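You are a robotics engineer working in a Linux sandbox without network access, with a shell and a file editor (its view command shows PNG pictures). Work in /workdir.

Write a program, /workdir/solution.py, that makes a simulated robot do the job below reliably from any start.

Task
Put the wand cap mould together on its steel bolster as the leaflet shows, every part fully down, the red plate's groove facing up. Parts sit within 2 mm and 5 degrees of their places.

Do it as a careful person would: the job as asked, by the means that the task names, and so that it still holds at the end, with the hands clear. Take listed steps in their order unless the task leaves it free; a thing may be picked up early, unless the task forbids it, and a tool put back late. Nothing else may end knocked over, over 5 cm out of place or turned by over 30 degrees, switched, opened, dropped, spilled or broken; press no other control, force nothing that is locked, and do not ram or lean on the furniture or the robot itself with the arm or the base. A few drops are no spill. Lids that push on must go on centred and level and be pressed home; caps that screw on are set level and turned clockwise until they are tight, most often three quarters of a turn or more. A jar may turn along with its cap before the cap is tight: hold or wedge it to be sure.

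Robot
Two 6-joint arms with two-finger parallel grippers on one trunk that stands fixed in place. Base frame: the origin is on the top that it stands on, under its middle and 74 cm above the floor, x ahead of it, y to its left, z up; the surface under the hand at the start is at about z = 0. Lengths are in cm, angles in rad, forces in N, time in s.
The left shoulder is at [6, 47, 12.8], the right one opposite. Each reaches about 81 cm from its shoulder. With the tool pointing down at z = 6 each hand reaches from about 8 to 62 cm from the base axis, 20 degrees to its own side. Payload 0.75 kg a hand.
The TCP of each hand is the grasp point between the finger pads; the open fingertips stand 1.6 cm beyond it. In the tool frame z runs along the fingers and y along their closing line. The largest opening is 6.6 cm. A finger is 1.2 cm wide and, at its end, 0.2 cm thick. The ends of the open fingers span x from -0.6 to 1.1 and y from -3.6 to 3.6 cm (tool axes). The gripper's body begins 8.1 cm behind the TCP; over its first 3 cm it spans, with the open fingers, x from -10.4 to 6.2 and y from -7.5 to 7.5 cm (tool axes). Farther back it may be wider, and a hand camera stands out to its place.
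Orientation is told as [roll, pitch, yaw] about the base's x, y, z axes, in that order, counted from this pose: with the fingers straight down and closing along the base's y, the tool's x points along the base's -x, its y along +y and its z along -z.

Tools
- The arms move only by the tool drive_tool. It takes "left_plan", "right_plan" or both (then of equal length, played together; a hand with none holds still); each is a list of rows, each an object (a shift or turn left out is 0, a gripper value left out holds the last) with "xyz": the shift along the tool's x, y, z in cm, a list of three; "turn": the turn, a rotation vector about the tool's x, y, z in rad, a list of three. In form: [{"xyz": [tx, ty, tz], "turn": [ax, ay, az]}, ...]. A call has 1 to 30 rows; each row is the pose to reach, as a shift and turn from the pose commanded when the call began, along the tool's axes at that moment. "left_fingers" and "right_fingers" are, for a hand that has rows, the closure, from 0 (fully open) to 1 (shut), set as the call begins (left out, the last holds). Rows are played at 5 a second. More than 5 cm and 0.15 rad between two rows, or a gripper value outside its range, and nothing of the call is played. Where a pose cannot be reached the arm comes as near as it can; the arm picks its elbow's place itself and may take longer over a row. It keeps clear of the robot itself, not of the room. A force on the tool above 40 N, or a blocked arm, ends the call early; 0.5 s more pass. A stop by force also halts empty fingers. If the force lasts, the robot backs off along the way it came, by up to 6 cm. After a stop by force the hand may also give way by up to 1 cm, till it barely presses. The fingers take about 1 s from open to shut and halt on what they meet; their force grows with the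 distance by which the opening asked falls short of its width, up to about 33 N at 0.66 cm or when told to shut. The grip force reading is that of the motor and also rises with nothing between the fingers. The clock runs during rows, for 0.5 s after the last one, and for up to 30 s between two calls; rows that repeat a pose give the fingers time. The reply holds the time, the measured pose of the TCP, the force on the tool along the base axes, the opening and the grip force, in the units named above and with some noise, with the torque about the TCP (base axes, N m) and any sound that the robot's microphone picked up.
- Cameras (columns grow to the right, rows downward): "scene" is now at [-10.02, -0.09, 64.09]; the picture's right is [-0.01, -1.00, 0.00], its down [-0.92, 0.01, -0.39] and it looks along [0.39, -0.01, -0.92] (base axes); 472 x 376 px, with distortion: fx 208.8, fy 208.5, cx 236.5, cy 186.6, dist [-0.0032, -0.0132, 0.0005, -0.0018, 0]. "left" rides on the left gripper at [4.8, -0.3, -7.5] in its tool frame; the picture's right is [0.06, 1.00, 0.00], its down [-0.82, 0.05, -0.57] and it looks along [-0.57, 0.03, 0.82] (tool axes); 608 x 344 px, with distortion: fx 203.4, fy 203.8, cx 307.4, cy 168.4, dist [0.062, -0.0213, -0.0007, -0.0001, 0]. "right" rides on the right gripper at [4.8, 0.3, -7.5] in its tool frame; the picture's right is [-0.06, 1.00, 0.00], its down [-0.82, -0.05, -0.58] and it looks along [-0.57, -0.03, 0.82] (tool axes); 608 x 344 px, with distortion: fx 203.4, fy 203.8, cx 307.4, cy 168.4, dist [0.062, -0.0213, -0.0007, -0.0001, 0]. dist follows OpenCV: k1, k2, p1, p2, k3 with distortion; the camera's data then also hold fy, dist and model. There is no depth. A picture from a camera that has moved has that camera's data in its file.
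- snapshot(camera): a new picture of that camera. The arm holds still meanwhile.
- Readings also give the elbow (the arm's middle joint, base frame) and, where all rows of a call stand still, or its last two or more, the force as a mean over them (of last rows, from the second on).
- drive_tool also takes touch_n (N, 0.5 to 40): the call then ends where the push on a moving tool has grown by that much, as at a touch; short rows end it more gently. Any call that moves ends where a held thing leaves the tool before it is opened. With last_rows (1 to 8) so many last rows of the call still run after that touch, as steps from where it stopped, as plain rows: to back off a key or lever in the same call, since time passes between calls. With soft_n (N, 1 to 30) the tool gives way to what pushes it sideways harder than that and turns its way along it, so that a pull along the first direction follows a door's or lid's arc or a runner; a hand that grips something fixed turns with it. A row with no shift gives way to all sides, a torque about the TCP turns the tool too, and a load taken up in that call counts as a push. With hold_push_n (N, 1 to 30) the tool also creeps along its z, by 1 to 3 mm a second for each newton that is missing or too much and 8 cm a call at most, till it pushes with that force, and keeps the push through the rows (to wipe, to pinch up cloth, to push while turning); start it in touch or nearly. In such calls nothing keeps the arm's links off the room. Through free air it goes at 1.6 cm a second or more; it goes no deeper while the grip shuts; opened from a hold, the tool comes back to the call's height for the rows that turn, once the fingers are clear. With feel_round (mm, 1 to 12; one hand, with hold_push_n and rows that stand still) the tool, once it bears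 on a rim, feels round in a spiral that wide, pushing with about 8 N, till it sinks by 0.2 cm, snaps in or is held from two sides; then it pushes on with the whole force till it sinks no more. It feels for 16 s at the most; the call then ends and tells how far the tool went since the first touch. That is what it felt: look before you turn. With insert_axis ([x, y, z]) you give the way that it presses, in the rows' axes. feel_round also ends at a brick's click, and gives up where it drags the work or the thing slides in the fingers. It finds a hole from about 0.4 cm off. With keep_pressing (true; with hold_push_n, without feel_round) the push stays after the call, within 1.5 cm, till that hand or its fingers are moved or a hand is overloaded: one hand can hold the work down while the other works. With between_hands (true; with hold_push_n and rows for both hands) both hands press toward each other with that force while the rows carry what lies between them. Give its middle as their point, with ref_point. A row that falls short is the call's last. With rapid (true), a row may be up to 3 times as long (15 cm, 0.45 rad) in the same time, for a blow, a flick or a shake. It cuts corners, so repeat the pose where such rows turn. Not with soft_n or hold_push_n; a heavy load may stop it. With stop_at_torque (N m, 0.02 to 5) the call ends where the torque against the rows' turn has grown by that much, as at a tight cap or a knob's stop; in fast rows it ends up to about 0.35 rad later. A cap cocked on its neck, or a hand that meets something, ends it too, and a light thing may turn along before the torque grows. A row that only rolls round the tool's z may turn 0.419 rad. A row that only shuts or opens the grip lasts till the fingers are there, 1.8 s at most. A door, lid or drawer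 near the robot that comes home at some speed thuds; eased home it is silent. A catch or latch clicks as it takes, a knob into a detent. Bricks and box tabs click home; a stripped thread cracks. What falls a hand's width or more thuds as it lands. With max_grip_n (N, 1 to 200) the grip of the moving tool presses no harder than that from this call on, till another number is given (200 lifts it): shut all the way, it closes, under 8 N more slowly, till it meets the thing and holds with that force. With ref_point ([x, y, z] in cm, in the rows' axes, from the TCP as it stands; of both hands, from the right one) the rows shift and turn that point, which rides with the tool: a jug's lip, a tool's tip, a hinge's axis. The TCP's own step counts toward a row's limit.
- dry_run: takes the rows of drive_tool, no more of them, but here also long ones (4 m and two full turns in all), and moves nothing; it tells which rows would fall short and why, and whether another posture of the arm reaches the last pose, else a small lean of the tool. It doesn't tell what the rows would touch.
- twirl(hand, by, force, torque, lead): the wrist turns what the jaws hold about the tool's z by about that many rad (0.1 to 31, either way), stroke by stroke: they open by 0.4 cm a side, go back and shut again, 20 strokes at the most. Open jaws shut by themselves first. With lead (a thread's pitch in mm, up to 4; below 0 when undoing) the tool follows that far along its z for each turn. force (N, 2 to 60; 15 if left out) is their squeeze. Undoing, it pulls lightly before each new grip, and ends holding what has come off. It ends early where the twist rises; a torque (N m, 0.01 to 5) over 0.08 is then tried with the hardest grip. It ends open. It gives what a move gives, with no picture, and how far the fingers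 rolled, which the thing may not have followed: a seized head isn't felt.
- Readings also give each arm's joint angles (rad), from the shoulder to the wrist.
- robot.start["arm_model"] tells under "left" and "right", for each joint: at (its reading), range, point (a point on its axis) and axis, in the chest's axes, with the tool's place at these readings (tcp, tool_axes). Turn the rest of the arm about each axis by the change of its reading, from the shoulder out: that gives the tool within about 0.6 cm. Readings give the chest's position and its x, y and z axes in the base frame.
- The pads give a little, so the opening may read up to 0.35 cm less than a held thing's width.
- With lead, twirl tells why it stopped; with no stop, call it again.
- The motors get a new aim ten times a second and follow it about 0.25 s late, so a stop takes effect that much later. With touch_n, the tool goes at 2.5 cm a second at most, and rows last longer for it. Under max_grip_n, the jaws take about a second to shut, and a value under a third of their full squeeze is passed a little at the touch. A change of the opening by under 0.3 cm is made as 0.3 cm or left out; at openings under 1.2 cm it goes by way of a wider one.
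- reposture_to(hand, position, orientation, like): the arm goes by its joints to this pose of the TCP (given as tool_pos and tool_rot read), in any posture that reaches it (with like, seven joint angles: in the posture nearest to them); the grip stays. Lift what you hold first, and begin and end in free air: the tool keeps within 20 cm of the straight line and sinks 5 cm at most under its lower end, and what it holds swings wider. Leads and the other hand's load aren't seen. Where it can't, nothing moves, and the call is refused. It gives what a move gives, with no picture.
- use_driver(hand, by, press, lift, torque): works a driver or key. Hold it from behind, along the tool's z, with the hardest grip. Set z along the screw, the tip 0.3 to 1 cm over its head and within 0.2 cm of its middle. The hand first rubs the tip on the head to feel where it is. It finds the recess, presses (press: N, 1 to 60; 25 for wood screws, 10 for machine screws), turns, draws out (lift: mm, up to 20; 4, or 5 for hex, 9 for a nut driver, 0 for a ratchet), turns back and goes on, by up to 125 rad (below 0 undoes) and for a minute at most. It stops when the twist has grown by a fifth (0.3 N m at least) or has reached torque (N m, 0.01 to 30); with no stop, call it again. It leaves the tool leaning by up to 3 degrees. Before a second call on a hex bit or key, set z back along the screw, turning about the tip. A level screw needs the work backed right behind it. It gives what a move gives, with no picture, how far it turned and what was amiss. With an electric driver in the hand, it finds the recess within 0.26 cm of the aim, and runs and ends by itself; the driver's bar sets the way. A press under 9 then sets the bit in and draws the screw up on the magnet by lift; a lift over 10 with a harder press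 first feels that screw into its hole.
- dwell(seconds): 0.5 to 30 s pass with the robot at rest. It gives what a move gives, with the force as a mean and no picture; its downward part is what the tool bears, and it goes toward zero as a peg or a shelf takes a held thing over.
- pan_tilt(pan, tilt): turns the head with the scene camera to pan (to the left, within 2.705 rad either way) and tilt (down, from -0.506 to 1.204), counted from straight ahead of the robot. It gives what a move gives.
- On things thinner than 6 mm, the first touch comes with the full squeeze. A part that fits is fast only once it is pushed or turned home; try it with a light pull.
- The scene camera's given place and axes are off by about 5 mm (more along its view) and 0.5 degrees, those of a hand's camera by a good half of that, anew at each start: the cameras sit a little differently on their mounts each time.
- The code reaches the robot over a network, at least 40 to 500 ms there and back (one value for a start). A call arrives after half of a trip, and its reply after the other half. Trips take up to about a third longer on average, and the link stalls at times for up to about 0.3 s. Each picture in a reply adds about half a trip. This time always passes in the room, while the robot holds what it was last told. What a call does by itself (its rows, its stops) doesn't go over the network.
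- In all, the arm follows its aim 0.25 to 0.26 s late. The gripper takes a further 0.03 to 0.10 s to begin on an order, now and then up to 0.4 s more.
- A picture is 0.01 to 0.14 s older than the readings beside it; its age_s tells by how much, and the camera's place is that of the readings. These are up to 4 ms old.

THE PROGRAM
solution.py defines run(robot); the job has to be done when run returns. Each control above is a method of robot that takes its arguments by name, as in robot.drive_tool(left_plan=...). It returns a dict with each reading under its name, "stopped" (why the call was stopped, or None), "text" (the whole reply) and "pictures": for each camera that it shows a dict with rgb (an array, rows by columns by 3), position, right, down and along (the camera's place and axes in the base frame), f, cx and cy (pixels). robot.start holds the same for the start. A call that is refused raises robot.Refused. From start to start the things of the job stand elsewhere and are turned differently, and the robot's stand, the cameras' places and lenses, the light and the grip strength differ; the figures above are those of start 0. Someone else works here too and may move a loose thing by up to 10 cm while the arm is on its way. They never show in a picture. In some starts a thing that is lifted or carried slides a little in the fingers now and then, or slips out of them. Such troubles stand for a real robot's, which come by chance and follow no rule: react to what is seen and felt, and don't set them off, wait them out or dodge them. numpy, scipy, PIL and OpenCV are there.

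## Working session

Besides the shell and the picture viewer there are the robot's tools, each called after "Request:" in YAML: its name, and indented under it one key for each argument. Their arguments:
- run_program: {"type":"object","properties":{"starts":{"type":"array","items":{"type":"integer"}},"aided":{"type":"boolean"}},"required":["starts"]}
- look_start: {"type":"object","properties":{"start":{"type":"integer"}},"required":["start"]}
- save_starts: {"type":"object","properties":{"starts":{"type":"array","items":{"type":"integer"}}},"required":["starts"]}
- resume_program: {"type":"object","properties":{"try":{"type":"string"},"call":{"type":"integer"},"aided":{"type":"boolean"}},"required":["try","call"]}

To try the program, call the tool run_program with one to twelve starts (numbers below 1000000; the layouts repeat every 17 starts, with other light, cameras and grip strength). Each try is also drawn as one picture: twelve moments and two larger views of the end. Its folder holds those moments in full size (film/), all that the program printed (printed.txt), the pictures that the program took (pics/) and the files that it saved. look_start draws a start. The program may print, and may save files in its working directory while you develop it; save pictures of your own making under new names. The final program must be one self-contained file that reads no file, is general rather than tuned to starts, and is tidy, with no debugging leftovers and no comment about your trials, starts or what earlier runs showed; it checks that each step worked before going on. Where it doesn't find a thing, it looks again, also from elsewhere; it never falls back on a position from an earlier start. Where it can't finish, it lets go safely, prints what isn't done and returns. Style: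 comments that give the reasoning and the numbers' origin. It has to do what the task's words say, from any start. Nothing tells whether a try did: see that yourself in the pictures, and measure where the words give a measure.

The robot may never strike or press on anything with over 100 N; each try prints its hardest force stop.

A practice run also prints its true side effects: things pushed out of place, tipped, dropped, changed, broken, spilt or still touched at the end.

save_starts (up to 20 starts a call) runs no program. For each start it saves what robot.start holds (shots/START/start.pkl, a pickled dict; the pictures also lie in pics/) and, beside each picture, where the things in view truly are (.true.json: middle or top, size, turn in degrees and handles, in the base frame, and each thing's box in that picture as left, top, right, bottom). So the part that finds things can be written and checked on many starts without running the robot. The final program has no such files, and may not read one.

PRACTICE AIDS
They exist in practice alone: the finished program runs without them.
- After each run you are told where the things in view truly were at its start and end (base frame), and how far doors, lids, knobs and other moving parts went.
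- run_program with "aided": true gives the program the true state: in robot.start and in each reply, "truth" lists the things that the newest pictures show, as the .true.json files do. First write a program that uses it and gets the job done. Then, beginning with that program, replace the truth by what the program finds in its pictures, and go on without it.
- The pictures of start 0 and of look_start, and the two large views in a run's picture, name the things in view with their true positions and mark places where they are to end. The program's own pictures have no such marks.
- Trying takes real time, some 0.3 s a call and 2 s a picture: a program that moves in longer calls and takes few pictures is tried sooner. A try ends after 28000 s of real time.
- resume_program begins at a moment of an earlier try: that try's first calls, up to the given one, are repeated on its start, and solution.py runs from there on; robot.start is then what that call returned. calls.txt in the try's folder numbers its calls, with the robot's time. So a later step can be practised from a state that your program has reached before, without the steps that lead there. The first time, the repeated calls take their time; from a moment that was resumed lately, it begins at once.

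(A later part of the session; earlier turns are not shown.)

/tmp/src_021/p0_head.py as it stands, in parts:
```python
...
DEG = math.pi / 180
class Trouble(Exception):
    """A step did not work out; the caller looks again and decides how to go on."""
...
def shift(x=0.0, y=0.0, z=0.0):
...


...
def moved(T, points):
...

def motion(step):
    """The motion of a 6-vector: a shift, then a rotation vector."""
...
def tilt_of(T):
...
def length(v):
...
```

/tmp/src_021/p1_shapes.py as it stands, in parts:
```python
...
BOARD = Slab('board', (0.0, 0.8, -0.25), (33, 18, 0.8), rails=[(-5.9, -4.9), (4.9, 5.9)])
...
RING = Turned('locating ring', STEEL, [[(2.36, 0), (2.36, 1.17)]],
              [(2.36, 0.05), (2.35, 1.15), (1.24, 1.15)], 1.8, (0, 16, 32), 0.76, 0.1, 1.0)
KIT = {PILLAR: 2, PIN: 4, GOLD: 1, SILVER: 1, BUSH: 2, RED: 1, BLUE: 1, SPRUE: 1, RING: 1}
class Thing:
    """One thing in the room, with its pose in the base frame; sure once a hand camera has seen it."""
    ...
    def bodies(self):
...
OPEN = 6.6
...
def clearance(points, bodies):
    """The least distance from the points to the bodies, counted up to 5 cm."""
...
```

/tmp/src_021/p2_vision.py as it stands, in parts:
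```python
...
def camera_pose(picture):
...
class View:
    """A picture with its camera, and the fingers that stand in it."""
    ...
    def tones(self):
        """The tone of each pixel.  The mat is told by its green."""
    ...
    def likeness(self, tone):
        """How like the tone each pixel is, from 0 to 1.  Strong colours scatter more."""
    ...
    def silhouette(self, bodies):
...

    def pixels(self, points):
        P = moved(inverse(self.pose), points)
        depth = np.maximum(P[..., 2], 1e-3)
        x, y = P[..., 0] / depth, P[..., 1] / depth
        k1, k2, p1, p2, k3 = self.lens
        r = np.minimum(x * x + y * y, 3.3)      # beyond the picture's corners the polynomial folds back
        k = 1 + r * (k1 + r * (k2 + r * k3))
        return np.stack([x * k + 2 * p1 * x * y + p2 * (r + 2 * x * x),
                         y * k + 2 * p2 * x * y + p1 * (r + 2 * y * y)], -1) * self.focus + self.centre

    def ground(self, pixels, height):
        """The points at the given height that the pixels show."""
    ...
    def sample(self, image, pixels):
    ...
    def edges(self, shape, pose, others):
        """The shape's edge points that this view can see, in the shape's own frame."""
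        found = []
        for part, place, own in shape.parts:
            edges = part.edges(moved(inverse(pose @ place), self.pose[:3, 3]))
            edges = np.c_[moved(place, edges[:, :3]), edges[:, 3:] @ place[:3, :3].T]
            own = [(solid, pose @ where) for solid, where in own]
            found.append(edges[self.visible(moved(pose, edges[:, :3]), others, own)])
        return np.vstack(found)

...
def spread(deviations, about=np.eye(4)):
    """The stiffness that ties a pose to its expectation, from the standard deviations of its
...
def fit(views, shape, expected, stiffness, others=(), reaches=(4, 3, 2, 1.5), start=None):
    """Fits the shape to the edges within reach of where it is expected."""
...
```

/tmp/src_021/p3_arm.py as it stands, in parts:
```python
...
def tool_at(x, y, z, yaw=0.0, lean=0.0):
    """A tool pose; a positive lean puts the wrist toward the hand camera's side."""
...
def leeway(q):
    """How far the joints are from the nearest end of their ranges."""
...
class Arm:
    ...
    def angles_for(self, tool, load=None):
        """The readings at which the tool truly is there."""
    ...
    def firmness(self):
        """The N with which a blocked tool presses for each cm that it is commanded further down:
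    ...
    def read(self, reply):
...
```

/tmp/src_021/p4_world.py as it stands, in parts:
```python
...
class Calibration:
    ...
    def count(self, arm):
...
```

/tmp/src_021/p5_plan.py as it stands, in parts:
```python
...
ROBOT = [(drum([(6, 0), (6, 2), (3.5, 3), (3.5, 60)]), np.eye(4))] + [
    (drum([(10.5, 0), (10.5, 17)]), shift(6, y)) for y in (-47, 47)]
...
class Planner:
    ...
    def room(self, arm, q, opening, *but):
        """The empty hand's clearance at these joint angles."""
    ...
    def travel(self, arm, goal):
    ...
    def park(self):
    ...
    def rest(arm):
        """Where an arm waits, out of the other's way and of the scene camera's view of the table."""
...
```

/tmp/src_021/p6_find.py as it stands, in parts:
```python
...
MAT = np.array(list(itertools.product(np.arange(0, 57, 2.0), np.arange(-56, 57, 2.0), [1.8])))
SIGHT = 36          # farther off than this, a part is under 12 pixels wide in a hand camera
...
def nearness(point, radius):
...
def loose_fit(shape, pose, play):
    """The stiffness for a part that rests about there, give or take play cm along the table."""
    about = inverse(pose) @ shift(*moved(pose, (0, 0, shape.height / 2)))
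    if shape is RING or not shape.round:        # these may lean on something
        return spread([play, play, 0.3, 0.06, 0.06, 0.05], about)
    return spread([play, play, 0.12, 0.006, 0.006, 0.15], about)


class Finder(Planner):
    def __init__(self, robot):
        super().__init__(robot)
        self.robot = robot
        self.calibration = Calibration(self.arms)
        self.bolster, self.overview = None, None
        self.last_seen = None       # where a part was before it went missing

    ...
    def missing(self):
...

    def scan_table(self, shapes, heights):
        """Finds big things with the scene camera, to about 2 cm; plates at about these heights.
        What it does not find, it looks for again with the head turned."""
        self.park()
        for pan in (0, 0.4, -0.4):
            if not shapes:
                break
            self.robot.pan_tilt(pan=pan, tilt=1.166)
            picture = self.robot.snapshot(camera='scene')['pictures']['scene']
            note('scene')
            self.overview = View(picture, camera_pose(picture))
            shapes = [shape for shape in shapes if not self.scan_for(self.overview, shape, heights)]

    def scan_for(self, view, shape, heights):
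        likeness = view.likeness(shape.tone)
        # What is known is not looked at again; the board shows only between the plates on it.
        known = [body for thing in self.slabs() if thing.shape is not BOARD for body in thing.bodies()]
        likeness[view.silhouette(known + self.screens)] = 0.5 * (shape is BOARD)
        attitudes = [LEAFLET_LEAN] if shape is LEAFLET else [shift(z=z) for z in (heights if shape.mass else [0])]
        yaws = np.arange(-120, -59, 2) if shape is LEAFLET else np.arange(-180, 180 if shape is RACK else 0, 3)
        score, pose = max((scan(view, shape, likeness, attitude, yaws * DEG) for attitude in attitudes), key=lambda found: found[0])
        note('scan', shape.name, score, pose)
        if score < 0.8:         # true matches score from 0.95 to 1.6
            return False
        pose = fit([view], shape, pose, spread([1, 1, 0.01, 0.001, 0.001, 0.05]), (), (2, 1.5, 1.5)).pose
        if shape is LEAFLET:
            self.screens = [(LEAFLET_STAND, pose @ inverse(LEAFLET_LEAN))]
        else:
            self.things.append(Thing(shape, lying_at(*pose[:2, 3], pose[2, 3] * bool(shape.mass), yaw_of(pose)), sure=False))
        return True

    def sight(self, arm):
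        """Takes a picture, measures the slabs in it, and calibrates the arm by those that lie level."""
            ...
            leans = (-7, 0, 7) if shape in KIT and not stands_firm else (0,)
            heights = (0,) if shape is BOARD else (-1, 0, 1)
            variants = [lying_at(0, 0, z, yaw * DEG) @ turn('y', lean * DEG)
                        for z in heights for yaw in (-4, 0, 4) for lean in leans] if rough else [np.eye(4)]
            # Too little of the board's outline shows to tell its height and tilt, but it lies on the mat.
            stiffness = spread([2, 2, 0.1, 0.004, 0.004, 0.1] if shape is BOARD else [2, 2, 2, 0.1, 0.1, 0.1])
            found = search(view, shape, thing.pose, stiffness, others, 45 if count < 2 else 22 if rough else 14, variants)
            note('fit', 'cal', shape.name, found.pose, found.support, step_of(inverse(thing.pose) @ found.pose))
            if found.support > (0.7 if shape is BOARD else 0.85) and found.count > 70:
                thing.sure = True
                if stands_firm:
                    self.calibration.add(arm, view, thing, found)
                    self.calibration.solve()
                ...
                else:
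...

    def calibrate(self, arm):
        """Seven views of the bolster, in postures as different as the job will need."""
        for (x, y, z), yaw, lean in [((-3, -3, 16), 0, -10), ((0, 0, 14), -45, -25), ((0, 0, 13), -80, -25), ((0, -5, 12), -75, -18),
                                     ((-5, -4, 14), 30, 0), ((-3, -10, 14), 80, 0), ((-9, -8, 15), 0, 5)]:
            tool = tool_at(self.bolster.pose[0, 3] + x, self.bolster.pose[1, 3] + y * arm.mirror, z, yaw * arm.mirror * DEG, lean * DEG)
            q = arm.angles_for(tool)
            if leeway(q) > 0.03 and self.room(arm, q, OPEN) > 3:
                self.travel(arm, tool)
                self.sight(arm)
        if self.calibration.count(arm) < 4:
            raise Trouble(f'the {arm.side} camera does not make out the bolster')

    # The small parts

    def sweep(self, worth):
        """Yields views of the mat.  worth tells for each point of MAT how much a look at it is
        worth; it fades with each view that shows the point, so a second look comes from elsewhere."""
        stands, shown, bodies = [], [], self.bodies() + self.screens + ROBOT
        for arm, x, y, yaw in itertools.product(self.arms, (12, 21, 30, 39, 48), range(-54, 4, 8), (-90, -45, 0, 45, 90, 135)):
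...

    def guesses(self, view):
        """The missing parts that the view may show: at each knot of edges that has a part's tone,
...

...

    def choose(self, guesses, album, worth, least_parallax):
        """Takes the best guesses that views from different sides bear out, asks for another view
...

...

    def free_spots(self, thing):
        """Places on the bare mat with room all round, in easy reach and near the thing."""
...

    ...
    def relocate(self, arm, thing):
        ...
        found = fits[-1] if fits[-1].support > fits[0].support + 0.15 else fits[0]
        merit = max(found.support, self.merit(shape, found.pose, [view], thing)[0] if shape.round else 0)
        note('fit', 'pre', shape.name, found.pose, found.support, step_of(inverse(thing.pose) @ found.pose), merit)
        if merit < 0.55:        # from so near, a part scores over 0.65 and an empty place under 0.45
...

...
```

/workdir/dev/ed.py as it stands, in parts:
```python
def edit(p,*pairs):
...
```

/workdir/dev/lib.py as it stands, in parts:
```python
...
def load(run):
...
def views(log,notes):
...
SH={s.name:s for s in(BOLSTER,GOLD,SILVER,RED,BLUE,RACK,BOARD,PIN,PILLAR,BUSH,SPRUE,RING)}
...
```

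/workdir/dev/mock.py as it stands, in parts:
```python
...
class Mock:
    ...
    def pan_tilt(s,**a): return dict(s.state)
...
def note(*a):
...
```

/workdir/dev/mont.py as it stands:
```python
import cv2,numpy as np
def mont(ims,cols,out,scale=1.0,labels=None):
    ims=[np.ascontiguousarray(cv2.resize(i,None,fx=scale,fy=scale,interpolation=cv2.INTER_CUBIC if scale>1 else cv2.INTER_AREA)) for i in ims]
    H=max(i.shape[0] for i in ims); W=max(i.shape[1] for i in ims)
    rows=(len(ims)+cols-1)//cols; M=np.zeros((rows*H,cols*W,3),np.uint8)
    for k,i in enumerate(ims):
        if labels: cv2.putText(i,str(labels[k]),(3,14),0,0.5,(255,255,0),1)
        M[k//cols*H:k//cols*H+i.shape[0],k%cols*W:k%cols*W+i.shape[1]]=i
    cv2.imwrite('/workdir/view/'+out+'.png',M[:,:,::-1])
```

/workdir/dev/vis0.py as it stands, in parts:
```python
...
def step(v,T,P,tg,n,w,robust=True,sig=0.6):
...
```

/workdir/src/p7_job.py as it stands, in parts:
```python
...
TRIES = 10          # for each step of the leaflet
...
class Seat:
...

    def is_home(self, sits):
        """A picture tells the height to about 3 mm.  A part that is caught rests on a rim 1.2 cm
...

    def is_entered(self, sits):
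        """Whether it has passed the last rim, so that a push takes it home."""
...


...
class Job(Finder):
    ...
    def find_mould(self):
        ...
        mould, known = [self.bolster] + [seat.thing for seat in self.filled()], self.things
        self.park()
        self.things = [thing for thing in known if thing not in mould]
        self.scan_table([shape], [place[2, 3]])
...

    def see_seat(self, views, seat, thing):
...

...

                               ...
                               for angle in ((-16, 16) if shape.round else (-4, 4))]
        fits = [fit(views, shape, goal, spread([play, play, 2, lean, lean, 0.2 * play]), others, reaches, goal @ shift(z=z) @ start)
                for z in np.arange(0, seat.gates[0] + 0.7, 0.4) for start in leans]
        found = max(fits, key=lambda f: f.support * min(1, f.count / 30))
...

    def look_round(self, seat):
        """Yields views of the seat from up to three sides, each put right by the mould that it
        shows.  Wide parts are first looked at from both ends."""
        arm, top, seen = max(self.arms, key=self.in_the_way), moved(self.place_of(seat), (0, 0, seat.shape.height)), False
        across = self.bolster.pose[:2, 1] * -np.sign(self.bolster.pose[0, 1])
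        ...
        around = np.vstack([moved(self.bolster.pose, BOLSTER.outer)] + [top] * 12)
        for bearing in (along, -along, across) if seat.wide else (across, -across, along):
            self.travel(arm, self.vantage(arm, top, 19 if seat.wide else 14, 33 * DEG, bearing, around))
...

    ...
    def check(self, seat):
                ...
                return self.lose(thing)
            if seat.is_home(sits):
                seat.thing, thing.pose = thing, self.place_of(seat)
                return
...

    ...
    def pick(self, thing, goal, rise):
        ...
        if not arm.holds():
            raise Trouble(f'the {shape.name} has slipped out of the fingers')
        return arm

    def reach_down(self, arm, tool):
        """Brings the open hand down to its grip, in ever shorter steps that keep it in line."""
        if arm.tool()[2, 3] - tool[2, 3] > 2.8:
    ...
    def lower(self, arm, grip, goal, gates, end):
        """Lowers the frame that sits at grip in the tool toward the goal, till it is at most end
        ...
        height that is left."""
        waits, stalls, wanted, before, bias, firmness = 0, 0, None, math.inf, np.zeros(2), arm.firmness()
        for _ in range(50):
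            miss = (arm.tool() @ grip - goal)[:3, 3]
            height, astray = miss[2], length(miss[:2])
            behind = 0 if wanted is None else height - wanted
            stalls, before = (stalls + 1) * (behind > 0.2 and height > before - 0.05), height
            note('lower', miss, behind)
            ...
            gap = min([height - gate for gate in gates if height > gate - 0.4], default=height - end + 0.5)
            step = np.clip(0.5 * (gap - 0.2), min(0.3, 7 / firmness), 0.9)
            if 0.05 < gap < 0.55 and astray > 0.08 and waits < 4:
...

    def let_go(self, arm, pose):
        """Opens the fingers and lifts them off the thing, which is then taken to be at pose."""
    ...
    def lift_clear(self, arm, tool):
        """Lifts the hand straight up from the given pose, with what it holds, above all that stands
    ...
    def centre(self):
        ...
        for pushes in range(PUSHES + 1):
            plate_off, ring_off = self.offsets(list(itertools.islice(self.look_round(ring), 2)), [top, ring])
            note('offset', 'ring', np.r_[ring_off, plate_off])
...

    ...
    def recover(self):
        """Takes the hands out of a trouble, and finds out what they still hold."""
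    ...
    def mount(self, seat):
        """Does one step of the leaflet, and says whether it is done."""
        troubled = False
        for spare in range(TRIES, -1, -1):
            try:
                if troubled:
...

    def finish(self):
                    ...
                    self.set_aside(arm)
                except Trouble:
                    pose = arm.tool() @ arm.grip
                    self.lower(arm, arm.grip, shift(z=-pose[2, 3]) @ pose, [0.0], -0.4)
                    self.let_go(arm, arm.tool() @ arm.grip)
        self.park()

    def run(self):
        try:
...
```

View /workdir/view/a.png

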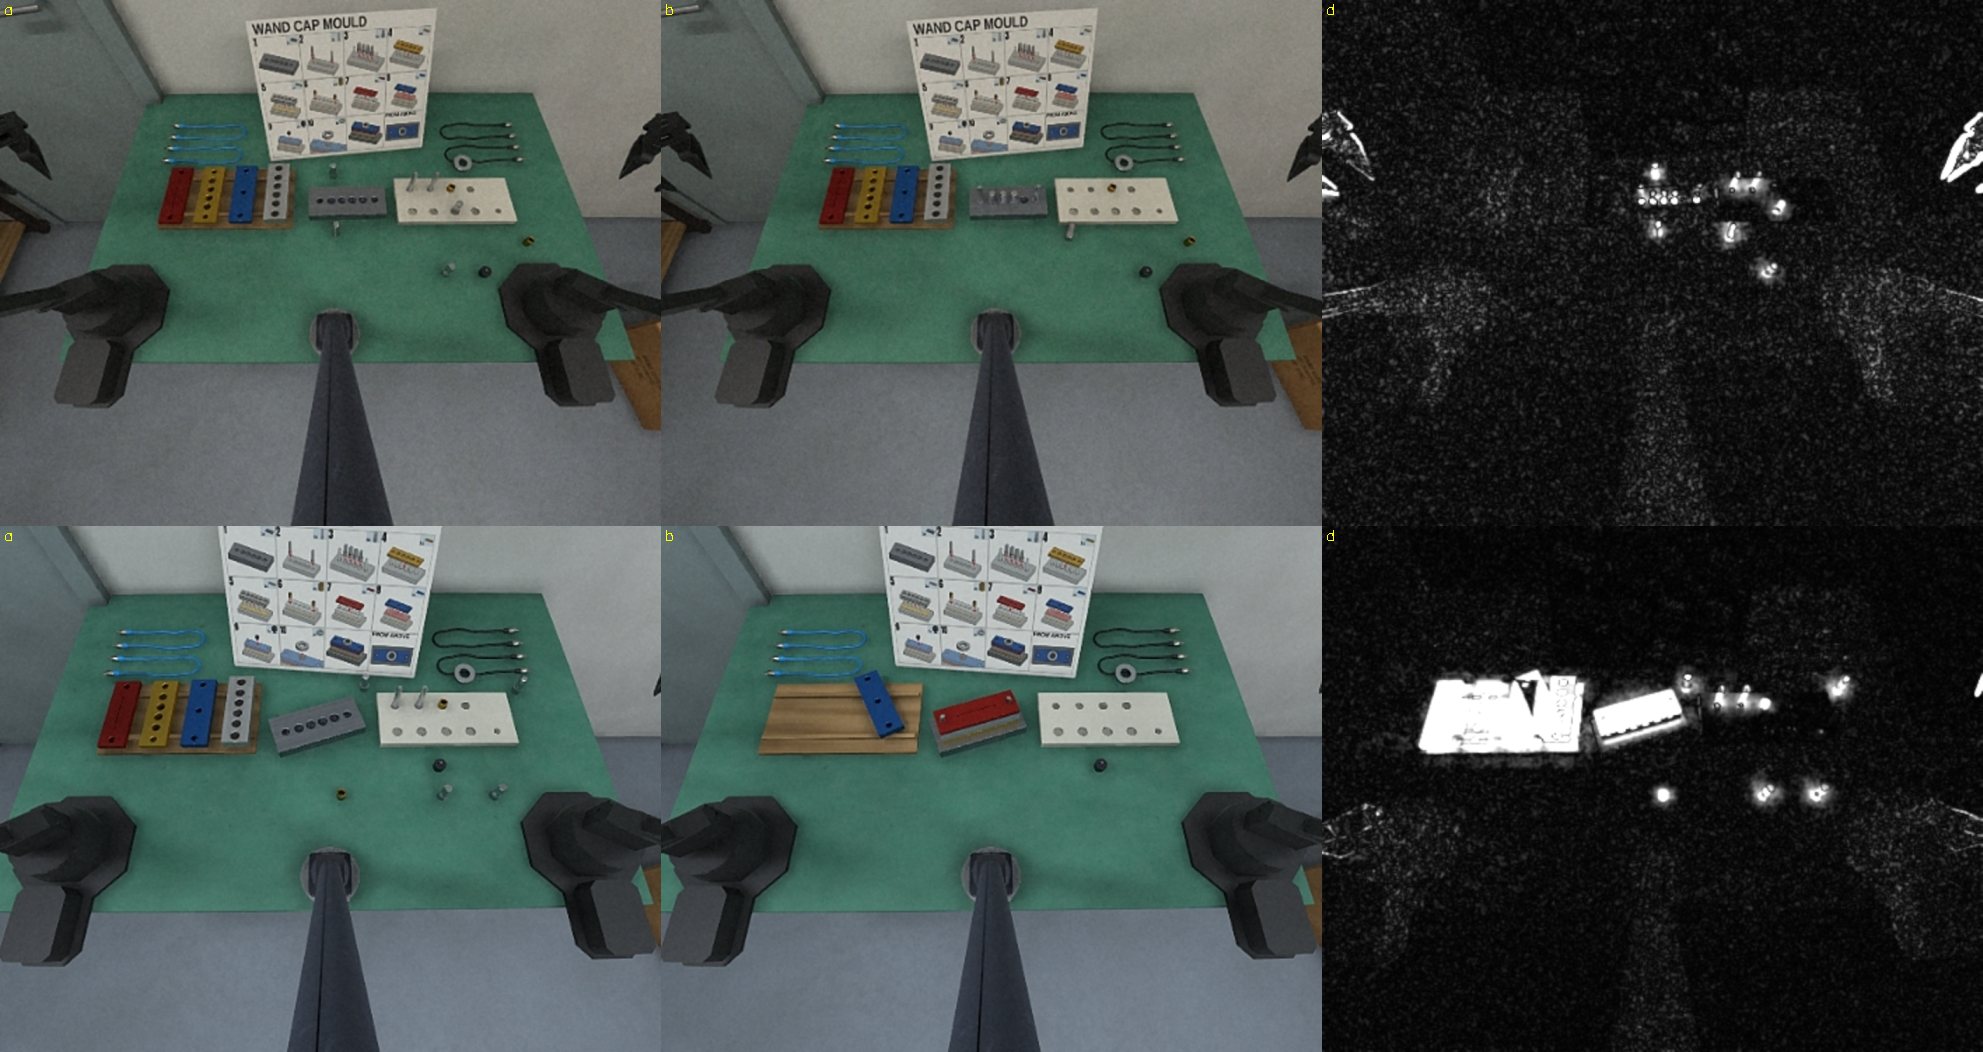

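```bash
cd /workdir && export OMP_NUM_THREADS=1; python dev/show.py 021_start58 full 495
```

```text
(no output)
```

View /workdir/view/a.png

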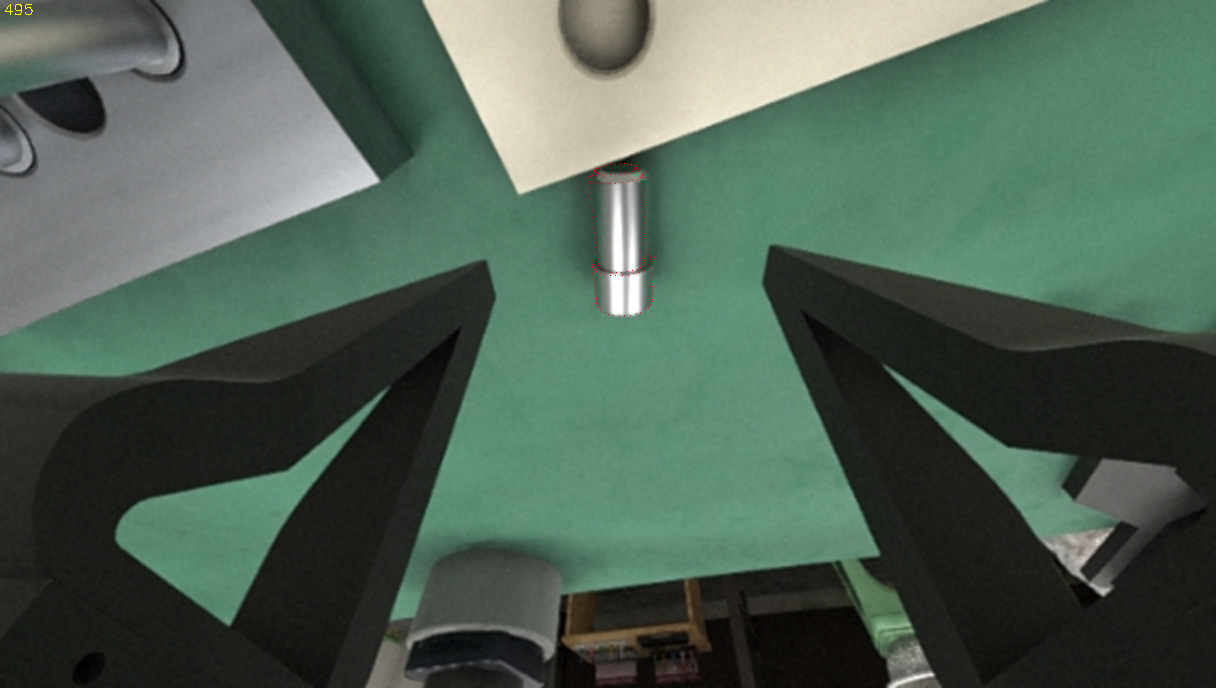

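```bash
cd /workdir && export OMP_NUM_THREADS=1; cat > dev/an51.py <<'E'
exec(open('/workdir/dev/lib.py').read())
def contrast(view,shape,pose):
    mask=view.silhouette([(s,pose) for s in shape.solids]).astype(np.uint8)
    like=view.likeness(shape.tone); free=~view.silhouette(view.fingers)
    core=(cv2.erode(mask,np.ones((5,5)))>0)&free; rim=(cv2.dilate(mask,np.ones((15,15)))>cv2.dilate(mask,np.ones((5,5))))&free
    t=view.tones[...,1]>-0.0+0.22
    return (like[core].mean() if core.any() else 0),(like[rim].mean() if rim.any() else 0),(t[core].mean() if core.any() else 0),(t[rim].mean() if rim.any() else 0)
for r in sorted(glob.glob('/workdir/runs/01[4-9]*')+glob.glob('/workdir/runs/02*')):
    try: log,notes=load(r)
    except Exception: continue
    V=views(log,notes)
    for n in notes:
        if n[1]=='fit' and n[2]=='pre' and SH[n[3]].round and len(n)>7:
            m=max(n[5],n[7])
            if m<0.62 or tilt_of(n[4])>1:
                v=V[max(k for k in V if k<=n[0])]; c=moved(n[4],(0,0,SH[n[3]].height/2))
                tr=[t for t in (v.truth or []) if n[3][-4:] in t['name']]
                d=min([length((np.array(t['centre'])-c)[:2]) for t in tr],default=-1)
                print(r[-11:],n[0],n[3],'t%.0f'%(tilt_of(n[4])/DEG),'sup %.2f merit %.2f'%(n[5],n[7]),'d %.1f'%d,np.round(contrast(v,SH[n[3]],n[4]),2))
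E
python dev/an51.py
```

```text
017_start34 685 sprue bush t0 sup 0.34 merit 0.55 d 0.3 [0.36 0.   0.71 0.  ]
017_start34 744 sprue bush t0 sup 0.28 merit 0.59 d 1.0 [0.18 0.   0.66 0.  ]
017_start34 764 sprue bush t0 sup 0.32 merit 0.58 d 0.6 [0.18 0.   0.69 0.  ]
017_start34 783 sprue bush t0 sup 0.28 merit 0.59 d 0.6 [0.15 0.   0.71 0.  ]
017_start35 497 guide bush t0 sup 0.59 merit 0.55 d 0.6 [0.14 0.01 1.   1.  ]
017_start35 891 guide bush t90 sup 0.74 merit 0.94 d 0.6 [0.29 0.   1.   0.  ]
017_start35 899 guide bush t90 sup 0.86 merit 0.89 d 0.7 [0.23 0.   0.73 0.01]
017_start39 449 guide pillar t92 sup 0.77 merit 0.87 d 0.6 [0.54 0.28 0.91 0.58]
017_start39 457 guide pillar t92 sup 0.81 merit 1.00 d 0.6 [0.32 0.2  0.78 0.49]
017_start39 628 guide pillar t92 sup 0.88 merit 0.94 d 0.9 [0.63 0.41 0.98 0.76]
017_start39 636 guide pillar t92 sup 0.71 merit 0.86 d 0.9 [0.48 0.23 0.98 0.82]
017_start39 665 guide pillar t92 sup 0.69 merit 1.03 d 0.6 [0.65 0.   0.9  0.02]
017_start39 673 guide pillar t92 sup 0.82 merit 1.11 d 0.7 [0.39 0.02 0.76 0.19]
017_start46 297 core pin t94 sup 0.69 merit 0.84 d 1.8 [0.69 0.   0.95 0.11]
017_start46 307 core pin t94 sup 0.81 merit 0.93 d 1.9 [0.47 0.   0.92 0.13]
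018_start35 239 core pin t95 sup 0.38 merit 0.43 d 19.8 [0.07 0.21 0.88 0.73]
018_start44 679 locating ring t1 sup 0.17 merit 0.27 d 7.2 [0.63 0.52 1.   0.82]
018_start46 313 core pin t95 sup 0.81 merit 0.87 d 1.8 [0.7  0.   0.91 0.08]
018_start46 321 core pin t95 sup 0.76 merit 0.79 d 1.8 [0.38 0.   0.86 0.07]
018_start46 345 core pin t95 sup 0.54 merit 0.52 d 1.7 [0.38 0.01 0.66 0.07]
018_start46 407 core pin t95 sup 0.47 merit 0.58 d 1.7 [0.37 0.01 0.65 0.09]
018_start46 415 core pin t95 sup 0.86 merit 0.98 d 1.6 [0.47 0.   0.89 0.  ]
019_start45 228 core pin t95 sup 0.40 merit 0.86 d 0.4 [0.73 0.   0.94 0.  ]
019_start45 236 core pin t95 sup 0.70 merit 0.86 d 0.4 [0.41 0.   0.9  0.  ]
019_start45 266 core pin t95 sup 0.81 merit 1.05 d 0.4 [0.52 0.   0.73 0.  ]
019_start45 277 core pin t95 sup 0.83 merit 1.09 d 0.5 [0.25 0.03 0.48 0.1 ]
019_start50 383 core pin t95 sup 0.81 merit 1.00 d 0.6 [0.49 0.01 0.75 0.08]
019_start50 391 core pin t95 sup 0.85 merit 0.99 d 0.6 [0.36 0.05 0.55 0.18]
021_start58 495 core pin t95 sup 0.49 merit 0.50 d 0.3 [0.5  0.1  0.88 0.17]
021_start58 875 core pin t94 sup 0.39 merit 0.39 d 17.9 [0.13 0.21 0.88 0.67]
021_start58 888 core pin t94 sup 0.47 merit 0.47 d 17.2 [0.22 0.3  0.99 0.78]
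021_start58 901 core pin t94 sup 0.56 merit 0.56 d 18.0 [0.07 0.24 0.81 0.69]
021_start60 652 locating ring t6 sup 0.11 merit 0.11 d 6.2 [0.05 0.1  0.1  0.19]
021_start61 452 guide bush t0 sup 0.07 merit 0.07 d 6.7 [0. 0. 0. 0.]
```

```bash
cd /workdir && export OMP_NUM_THREADS=1; cat > dev/an52.py <<'E'
exec(open('/workdir/dev/lib.py').read())
import collections
H=collections.defaultdict(list)
for r in sorted(glob.glob('/workdir/runs/01[6-9]*')+glob.glob('/workdir/runs/02*')):
    try: log,notes=load(r)
    except Exception: continue
    side=None
    for n in notes:
        if n[1]=='look': side=n[2]
        if n[1]=='fit' and n[2]=='cal':
            H[n[3]].append(n[5])
            if n[3] in('bolster','rack') and n[5]<0.87 and n[0]<130 and n[3]=='bolster': print(r[-11:],n[0],side,n[3],'%.2f'%n[5],np.r_[n[6][:3],n[6][3:]/DEG].round(1))
for k,v in H.items(): print(k,len(v),np.histogram(v,np.arange(0.3,1.01,0.05))[0])
E
python dev/an52.py | tail -80
```

```text
016_start26 26 left bolster 0.78 [ 0.  -0.1  0.1 -0.1  0.1  0.1]
016_start26 29 left bolster 0.73 [-0.  -0.1  0.1 -0.4  0.2  0.1]
016_start28 20 left bolster 0.82 [-0.1 -0.3 -0.   0.4 -0.2 -0.1]
016_start28 23 left bolster 0.82 [-0.3 -0.   0.1  1.3 -0.3 -0.1]
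016_start28 50 right bolster 0.85 [-0.   0.   0.1 -0.2  0.4  0.1]
016_start28 64 right bolster 0.83 [-0.  -0.   0.1  0.3 -0.1 -0.1]
016_start28 70 right bolster 0.82 [ 0.3  0.1  0.4 -0.4 -0.2  0.2]
016_start29 73 right bolster 0.87 [-0.  -0.1  0.1  0.2  0.2  0.2]
017_start34 87 right bolster 0.86 [ 0.   0.1 -0.1  1.1 -0.   0.1]
017_start35 79 right bolster 0.86 [-0.1 -0.1  0.   0.3  0.  -0. ]
017_start41 27 left bolster 0.83 [-0.2  0.  -0.1  0.5 -0.4 -0.2]
017_start41 30 left bolster 0.83 [-0.2  0.2  0.1  0.4 -0.  -0.1]
017_start41 34 left bolster 0.86 [-0.1 -0.1 -0.1  0.8 -0.6 -0.4]
018_start34 87 right bolster 0.85 [-0.   0.1 -0.2  1.1 -0.1  0.1]
018_start41 27 left bolster 0.84 [-0.2  0.  -0.1  0.4 -0.2 -0.2]
018_start41 30 left bolster 0.82 [-0.2  0.2  0.1  0.3  0.  -0.1]
019_start36 14 left bolster 0.49 [ 2.6 -1.9 -0.   0.6  0.6 -0.6]
019_start36 17 left bolster 0.57 [ 2.4 -0.9  0.8 -2.3 -3.7 -2.6]
019_start47 49 right bolster 0.78 [ 0.1  0.1  0.1 -0.  -0.1 -0. ]
019_start47 52 right bolster 0.82 [0.  0.2 0.2 0.5 0.3 0.2]
019_start47 55 right bolster 0.73 [ 0.3  0.   0.4  0.4  0.9 -0. ]
019_start48 27 left bolster 0.84 [ 0.  -0.   0.   0.4 -0.1  0. ]
019_start48 30 left bolster 0.84 [-0.1 -0.1  0.2  0.2 -0.4  0.1]
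019_start48 102 left bolster 0.82 [-0.2 -0.  -0.1  0.5  0.2  0.2]
019_start49 29 left bolster 0.86 [-0.1  0.   0.1 -0.1  0.  -0. ]
020_start48 27 left bolster 0.85 [-0.  -0.  -0.   0.4 -0.1  0.1]
020_start48 30 left bolster 0.85 [-0.1  0.   0.1  0.2 -0.2  0.1]
021_start51 30 left bolster 0.85 [-0.1  0.1  0.2 -0.1 -0.1 -0. ]
021_start51 57 right bolster 0.83 [ 0.1  0.1  0.1  0.1 -0.2 -0.1]
021_start52 57 right bolster 0.85 [ 0.1  0.1  0.   0.1 -0.   0. ]
021_start52 60 right bolster 0.86 [ 0.1 -0.1  0.1  0.2  0.3  0.1]
021_start53 14 left bolster 0.58 [ 3.  -2.1 -0.2  0.4  4.3 -2.9]
021_start53 17 left bolster 0.63 [ 3.2 -0.9  1.  -1.5 -4.6 -2.1]
021_start53 57 right bolster 0.83 [ 0.1  0.   0.  -0.2 -0.1 -0. ]
021_start54 27 left bolster 0.84 [-0.1  0.   0.   0.7 -0.6 -0.2]
021_start54 30 left bolster 0.75 [-0.2  0.   0.2  0.3 -0.2 -0.1]
021_start54 34 left bolster 0.81 [ 0.  -0.1  0.1  1.  -0.3  0. ]
021_start57 54 right bolster 0.85 [ 0.1  0.  -0.1  0.6 -0.2  0.2]
021_start57 57 right bolster 0.74 [ 0.1  0.1 -0.   0.6 -0.2 -0.1]
021_start57 61 right bolster 0.79 [ 0.1 -0.1 -0.1  0.4 -0.3 -0.1]
021_start57 64 right bolster 0.79 [ 0.  -0.2  0.1  0.4  0.1  0.1]
021_start58 27 left bolster 0.81 [-0.1  0.1 -0.1  0.7 -0.3 -0.1]
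021_start58 30 left bolster 0.78 [-0.2  0.2  0.1  0.4  0.1 -0. ]
021_start58 34 left bolster 0.87 [-0.1 -0.1  0.1  0.3  0.3  0.2]
021_start59 30 left bolster 0.83 [-0.1 -0.   0.1  0.1 -1.2 -0. ]
021_start60 50 right bolster 0.84 [ 0.2  0.1 -0.1  0.7 -0.2  0.1]
021_start60 53 right bolster 0.82 [ 0.1  0.1  0.1  0.   0.1 -0. ]
021_start60 59 right bolster 0.82 [ 0.2 -0.1  0.1 -0.4  0.1  0.1]
021_start61 47 right bolster 0.77 [-0.2  0.1 -0.6 -1.   2.4 -1.1]
021_start62 20 left bolster 0.84 [-0.2 -0.2 -0.1  1.   0.1  0.2]
021_start62 23 left bolster 0.81 [-0.3 -0.1  0.   1.   0.3  0.2]
021_start62 27 left bolster 0.85 [-0.1 -0.2  0.1  0.7 -0.5 -0. ]
bolster 900 [  0   0   0   1   0   2   1   0   6  14  37  54 103 494]
silver plate 533 [  1   0   1   1   1   0   0   0   3   7  40 149 228  99]
blue plate 408 [  0   0   1   0   0   0   0   0   2  28  34  90 149  96]
rack 622 [  0   0   0   0   0   0   0   3   7   6  29 186 316  69]
gold plate 198 [  0   0   0   0   0   0   0   0   4  15  16  13  46 100]
red plate 138 [ 0  0  0  0  0  1  3  1  3  2 11 48 32 32]
board 47 [ 0  0  0  1  2  2  1  5  2  8  2  3  8 10]
```

```bash
cd /workdir && cat > /tmp/e1.py <<'E'
exec(open('/workdir/dev/ed.py').read())
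edit('src/p6_find.py',
("""    if shape is RING or not shape.round:        # these may lean on something
""","""    if shape is RING or not shape.round or 8 * DEG < tilt_of(pose) < 82 * DEG:      # these may lean on something
"""),
("""        self.bolster, self.overview = None, None
""","""        self.bolster = None
        self.overview = None        # the table as it was before the step in hand
"""),
("""    def scan_table(self, shapes, heights):
""","""    def glance(self, pan=0.0):
        \"\"\"A picture of the whole table, with the arms out of it.\"\"\"
        self.park()
        self.robot.pan_tilt(pan=pan, tilt=1.166)
        picture = self.robot.snapshot(camera='scene')['pictures']['scene']
        note('scene')
        return View(picture, camera_pose(picture))

    def scan_table(self, shapes, heights):
"""),
(("""        self.park()
        for pan in (0, 0.4, -0.4):""","    def scan_for"),
"""        for pan in (0, 0.4, -0.4):
            if shapes:
                view = self.glance(pan)
                shapes = [shape for shape in shapes if not self.scan_for(view, shape, heights)]

"""),
("""            if found.support > (0.7 if shape is BOARD else 0.85) and found.count > 70:
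""","""            # A fit that is off by a hole's pitch reaches 0.65, one that mistakes a plate's lean 0.8.
            if found.support > (0.7 if shape is BOARD else 0.75 if stands_firm else 0.85) and found.count > 70:
"""),
(("    def calibrate(self, arm):","    # The small parts"),
'''    def calibrate(self, arm):
        """Seven views of the bolster, in postures as different as the job will need; once more,
        from higher up, if they do not show it well."""
        stands = [((-3, -3, 16), 0, -10), ((0, 0, 14), -45, -25), ((0, 0, 13), -80, -25), ((0, -5, 12), -75, -18),
                  ((-5, -4, 14), 30, 0), ((-3, -10, 14), 80, 0), ((-9, -8, 15), 0, 5)]
        for rise in (0, 3):
            for (x, y, z), yaw, lean in stands:
                x, y = self.bolster.pose[:2, 3] + (x, y * arm.mirror)
                tool = tool_at(x, y, z + rise, yaw * arm.mirror * DEG, lean * DEG)
                q = arm.angles_for(tool)
                if leeway(q) > 0.03 and self.room(arm, q, OPEN) > 3:
                    self.travel(arm, tool)
                    self.sight(arm)
            if self.calibration.count(arm) >= 4:
                return
        raise Trouble(f'the {arm.side} camera does not make out the bolster')

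'''),
(("    def guesses(self, view):","        found = []\n        for shape in (shape"),
'''    def guesses(self, view, area):
        """The missing parts that the view may show near these points of the mat: at each knot of edges
        that has a part's tone, the best pose for each way in which the part can rest."""
        knots = view.knots()
        points = view.ground(knots, 1.5)
        known = view.silhouette([body for thing in self.things if thing.shape.round for body in thing.bodies()] + self.screens + ROBOT)
        knots = knots[(np.linalg.norm(points - view.pose[:3, 3], axis=1) < SIGHT) & ~known[knots[:, 1], knots[:, 0]]
                      & (np.linalg.norm(points[:, None] - area, axis=2).min(1) < 4)]
'''),
(("    def choose(self, guesses","    def free_spots"),
'''    def leaning(self, shape, pose, views):
        """A part that was dropped may lean on something.  Returns the pose, of any tilt, on which
        the views agree, if they do so clearly better than on the given one."""
        middle, others = moved(pose, (0, 0, shape.height / 2)), self.bodies() + self.screens
        views = [view for view in views if length(view.pose[:3, 3] - middle) < SIGHT][-6:]
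        tips = [np.zeros(3)] + [0.45 * np.array([math.cos(a), math.sin(a), 0]) for a in np.arange(6) * math.pi / 3]
        best = self.merit(shape, pose, views)[0] + 0.12, pose
        for start in (shift(*middle) @ motion(np.r_[0, 0, 0, tip]) @ shift(*-middle) @ pose for tip in tips):
            found = fit(views, shape, start, spread([0.5] * 3 + [0.2] * 3, shift(z=shape.height / 2)), others, (6, 4, 3, 2)).pose
            best = max(best, (self.merit(shape, found, views)[0], found), key=lambda option: option[0])
        return best[1]

    def choose(self, guesses, album, worth, least_merit, least_parallax):
        """Takes the best guesses that views from different sides bear out, asks for another view
        where one is lacking, and returns the guesses that are worth keeping, the best first."""
        rated = [(*self.merit(shape, pose, album), shape, pose) for shape, pose in guesses if shape in self.missing()]
        kept, claimed = [], []
        # Of rivals for one place the best one rules, and standing is likelier than lying.
        for merit, parallax, shape, pose in sorted(rated, key=lambda guess: 0.15 * math.sin(tilt_of(guess[3])) - guess[0]):
            thing, axis = Thing(shape, pose), moved(pose, np.outer((0.2, 0.5, 0.8), (0, 0, shape.height)))
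            known = [body for other in self.things if other.shape.round for body in other.bodies()]
            if merit < 0.5 or shape not in self.missing() or clearance(axis, known) < 0.3:
                continue
            note('guess', shape.name, pose, merit, parallax)
            kept.append((shape, pose))
            if merit > least_merit - 0.08 and clearance(axis, claimed) > 0.3:
                claimed += thing.bodies()
                if parallax < least_parallax:
                    np.maximum(worth, 8 * nearness(thing.middle(), 1.5), out=worth)
                elif merit > least_merit:
                    self.things.append(thing)
        return kept[:40]

    def hunt(self, worth, least_merit):
        """Sweeps where worth says, till every part is known and measured.  If none is plainly
        found, the best guesses are taken, down to least_merit."""
        album, guesses, area = [], [], MAT[worth > 0]
        for view in self.sweep(worth):
            album = album[-24:] + [view]
            guesses = self.choose(guesses + self.guesses(view, area), album, worth, 0.78, 25 * DEG)
            doubtful = [thing for thing in self.things if thing.shape in KIT and not thing.sure]
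            if not doubtful and not any(shape.round for shape in self.missing()):
                return
            for thing in doubtful:
                np.maximum(worth, 0.5 * nearness(thing.middle(), 5), out=worth)
        self.choose([(shape, self.leaning(shape, pose, album)) for shape, pose in guesses[:5]], album, worth, least_merit, 0)

    def changes(self):
        """Round which points of MAT the table looks otherwise than before this step.  A part makes a
        difference of 0.3 or more, the camera's grain one of under 0.1."""
        view = self.glance()
        difference = np.linalg.norm(cv2.GaussianBlur(view.log - self.overview.log, (0, 0), 1.2), axis=2)
        return view.sample(cv2.dilate(difference, np.ones((7, 7))), view.pixels(MAT)[None])[0] > 0.17

    def find_missing(self):
        """Looks for what is missing of the kit: first where it was and where the table has changed,
        and then all over the mat."""
        plates = [shape for shape in self.missing() if not shape.round]
        near = np.zeros(len(MAT)) if self.last_seen is None else nearness(self.last_seen, 7)
        if plates:
            self.scan_table(plates, [0.8, 3.5, 6.5])
        elif self.overview:
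            self.hunt(60.0 * (self.changes() | (near > 0.95)), 0.58)
        if plates or self.missing():
            self.hunt(1 + 30 * near, 0.78)

'''),
("""        merit = max(found.support, self.merit(shape, found.pose, [view], thing)[0] if shape.round else 0)
""","""        merit = found.support
        if shape.round:     # its polished flanks may mirror the mat and show no edge, but then its tone stands out
            merit = max(merit, self.merit(shape, found.pose, [view], thing)[0]) + 0.5 * view.contrast(shape, found.pose)
"""),
)
edit('src/p2_vision.py',
("""    def pixels(self, points):
""",'''    def contrast(self, shape, pose):
        """How much more like a part's tone the picture is within its outline than round it."""
        mask = self.silhouette([(solid, pose) for solid in shape.solids]).astype(np.uint8)
        core, around = cv2.erode(mask, np.ones((5, 5))), cv2.dilate(mask, np.ones((15, 15))) - cv2.dilate(mask, np.ones((5, 5)))
        free, likeness = ~self.silhouette(self.fingers), self.likeness(shape.tone)
        return np.subtract(*((likeness * zone)[free].sum() / (zone[free].sum() + 1.0) for zone in (core, around)))

    def pixels(self, points):
'''))
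edit('src/p7_job.py',
(("    def is_home(self, sits):","    def is_entered"),
'''    def is_down(self, sits):
        """A picture tells the height to about 3 mm.  A part that is caught rests on a rim 1.2 cm
        or more above its seat, or is cocked, which lifts its middle by 0.6 cm or more."""
        return length(sits[:2, 3]) < 0.35 and -0.8 < sits[2, 3] < 0.45

    def is_home(self, sits):
        """A cocked plate leans by 4 degrees or more, the ring by 16."""
        return self.is_down(sits) and tilt_of(sits) < (10 if self.shape.round else 2.5) * DEG

'''),
("""        fits = [fit(views, shape, goal, spread([play, play, 2, lean, lean, 0.2 * play]), others, reaches, goal @ shift(z=z) @ start)
""","""        stiffness = spread([play, play, 2, lean if shape.round else 0.01, lean, 0.2 * play])      # a plate cocks lengthways
        fits = [fit(views, shape, goal, stiffness, others, reaches, goal @ shift(z=z) @ start)
"""),
('''    def look_round(self, seat):
        """Yields views of the seat from up to three sides, each put right by the mould that it
        shows.  Wide parts are first looked at from both ends."""
''','''    def look_round(self, seat, ends_first=False):
        """Yields views of the seat from up to three sides, each put right by the mould that it shows."""
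'''),
("if seat.wide else (across, -across, along):","if ends_first else (across, -across, along):"),
("self.look_round(ring), 2)","self.look_round(ring, True), 2)"),
("""            if seat.is_home(sits):
                seat.thing, thing.pose""","""            if seat.is_home(sits) or seat.is_down(sits) and not spare:
                seat.thing, thing.pose"""),
("""            raise Trouble(f'the {shape.name} has slipped out of the fingers')
        return arm
""","""            raise Trouble(f'the {shape.name} has slipped out of the fingers')
        if clearance(moved(arm.tool() @ arm.grip, shape.skin), self.bodies()) < 0.3:        # it is still on a pillar
            self.lift_clear(arm, arm.tool())
        return arm
"""),
("""        waits, stalls, wanted, before, bias, firmness = 0, 0, None, math.inf, np.zeros(2), arm.firmness()
""","""        waits, stalls, wanted, before, bias, firmness = 0, 0, None, math.inf, np.zeros(2), arm.firmness()
        least_step = min(0.3, 7 / firmness)
"""),
("(behind > 0.2 and height > before - 0.05)","(behind > 0.67 * least_step and height > before - 0.05)"),
("step = np.clip(0.5 * (gap - 0.2), min(0.3, 7 / firmness), 0.9)","step = np.clip(0.5 * (gap - 0.2), least_step, 0.9)"),
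("""        troubled = False
        for spare in range(TRIES, -1, -1):
""","""        troubled, self.overview = False, self.glance()
        for spare in range(TRIES, -1, -1):
"""),
("""                except Trouble:
                    pose = arm.tool() @ arm.grip
                    self.lower(arm, arm.grip, shift(z=-pose[2, 3]) @ pose, [0.0], -0.4)
                    self.let_go(arm, arm.tool() @ arm.grip)
""","""                except Trouble:
                    self.recover()
            if arm.held:
                pose = arm.tool() @ arm.grip
                self.lower(arm, arm.grip, shift(z=-pose[2, 3]) @ pose, [0.0], -0.4)
                self.let_go(arm, arm.tool() @ arm.grip)
"""),
)
E
python /tmp/e1.py && cat dev/mock.py | head -120
```

```text
# kinematic mock without pictures: checks the logic and the planner on all layouts
exec(open('/workdir/dev/lib.py').read())
import json,traceback
exec(open('/workdir/dev/aid.py').read().split('def aided_survey')[0])
class Mock:
    class Refused(Exception): pass
    def __init__(s,k):
        s.start=pickle.load(open(f'/workdir/shots/{k}/start.pkl','rb')); s.state=dict(s.start); s.state['stopped']=None; s.t=0; s.n=0; s.pics=0; s.cmd={}; s.truth={}
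        for f in glob.glob(f'/workdir/shots/{k}/pics/*.true.json'):
            for t in json.load(open(f))['things']: s.truth[(t['name'],tuple(t['centre']))]=t
    def dry_run(s,**a): return {}
    def pan_tilt(s,**a): return dict(s.state)
    def reposture_to(s,hand,**a): s.cmd.pop(hand,None); return dict(s.state)
    def drive_tool(s,**a):
        h='left' if 'left_plan' in a else 'right'; arm=s.arms[h]; rows=a[h+'_plan']; assert 1<=len(rows)<=30
        T0=s.cmd.setdefault(h,arm.chain(arm.aim)[-1]); last=T0
        for r in rows:
            T=T0@motion(np.r_[r['xyz'],r['turn']]); d=step_of(inverse(last)@T); assert length(d[:3])<5 and length(d[3:])<0.15,d; last=T
        s.cmd[h]=T; aim=arm.unchain(T); q=aim.copy()
        for _ in range(4): q=aim-arm.lag(q,arm.heading)
        R=arm.chain(q)[-1]; s.state[h+'_tool_pos']=R[:3,3]; s.state[h+'_tool_rot']=Rotation.from_matrix((R@DOWN)[:3,:3]).as_euler('xyz')
        if h+'_fingers' in a:
            w=(1-a[h+'_fingers'])*OPEN
            s.state[h+'_gripper_width']=w if w>0 else s.width-0.11
        s.t+=0.2*len(rows)+0.9; s.n+=1
        return dict(s.state)
shows_groove=lambda v,p:True
class MJob(Job):
    def sight(s,arm): s.robot.pics+=1
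    def relocate(s,arm,thing): s.robot.width=thing.shape.width; return arm.look()
    def see_grip(s,arm,view): return arm.grip
    def see_mould(s,view,carried=()):
        stack,others=s.landmarks(view,list(carried)); s.robot.counts.append(len(view.edges(stack,s.bolster.pose,others)))
        return s.bolster.pose
    def see_seat(s,views,seat,thing):
        n=len(views[-1].edges(seat.shape,s.place_of(seat),[(a,shift(z=-0.2)@b) for a,b in s.bodies(thing)])); s.robot.counts.append(f'[{n}]'); return np.eye(4)
    def offsets(s,views,seats):
        s.k=getattr(s,'k',0)+1; return np.array([[np.cos(s.k*0.8),np.sin(s.k*0.8)]]*2)*0.2*(s.k<5)
    def find_missing(s): raise Trouble('mock: missing '+str([x.name for x in s.missing()]))
    def survey(s):
        for arm in s.arms: arm.anchor()
        s.park()
        p=s.robot.start['pictures']['scene']; s.overview=View(p,camera_pose(p))
        for t in s.robot.truth.values():
            if t['name'] in SHAPES: P=true_poses(t); s.things.append(Thing(SHAPES[t['name']],P[np.random.randint(len(P))]))
            if t['name']=='mould leaflet': s.screens=[(Solid([(x,y,z) for x in(-21,21) for y,z in((-9.6,0),(9.6,0),(9.6,26.5),(2,26.5))]),lying_at(*t['centre'][:2],0,t['yaw']*DEG))]
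        for sh in s.missing():      # things that the first pictures do not show
            for _ in range(KIT[sh]-sum(t.shape is sh for t in s.things)):
                t=Thing(sh,shift(25,0)); x,y=s.free_spots(t)[0]; t.pose=shift(x,y); s.things.append(t)
        s.bolster=[t for t in s.things if t.shape is BOLSTER][0]
        for arm in s.arms[::-1]:
            try: s.calibrate(arm)
            except Trouble: pass
def _look(s):
    s.robot.pics+=1; return s.preview(s.q)
Arm.look=_look
def _fm(s,p): s.mount_found=True
Arm.find_mount=_fm
plans=[]
def note(*a):
    if a[0]=='plan':
        T=a[3]@a[4]; plans.append(f"{a[1].split()[0][:3]}{a[1].split()[1][:2]}:{a[2][0]}{math.degrees(math.asin(-T[2,0]))*-1:.0f}")
if __name__=='__main__':
  for k in map(int,sys.argv[1:]):
    np.random.seed(k); t0=time.process_time(); r=Mock(k); r.counts=[]; j=MJob(r); r.arms={a.side:a for a in j.arms}; plans.clear()
    try: j.run(); res='ok'
    except Exception: res=traceback.format_exc()[-700:]
    print(k,res,'t=%.0f calls=%d pics=%d cpu=%.0f'%(r.t,r.n,r.pics,time.process_time()-t0),' '.join(plans),'\n   ',*r.counts,flush=True)
```

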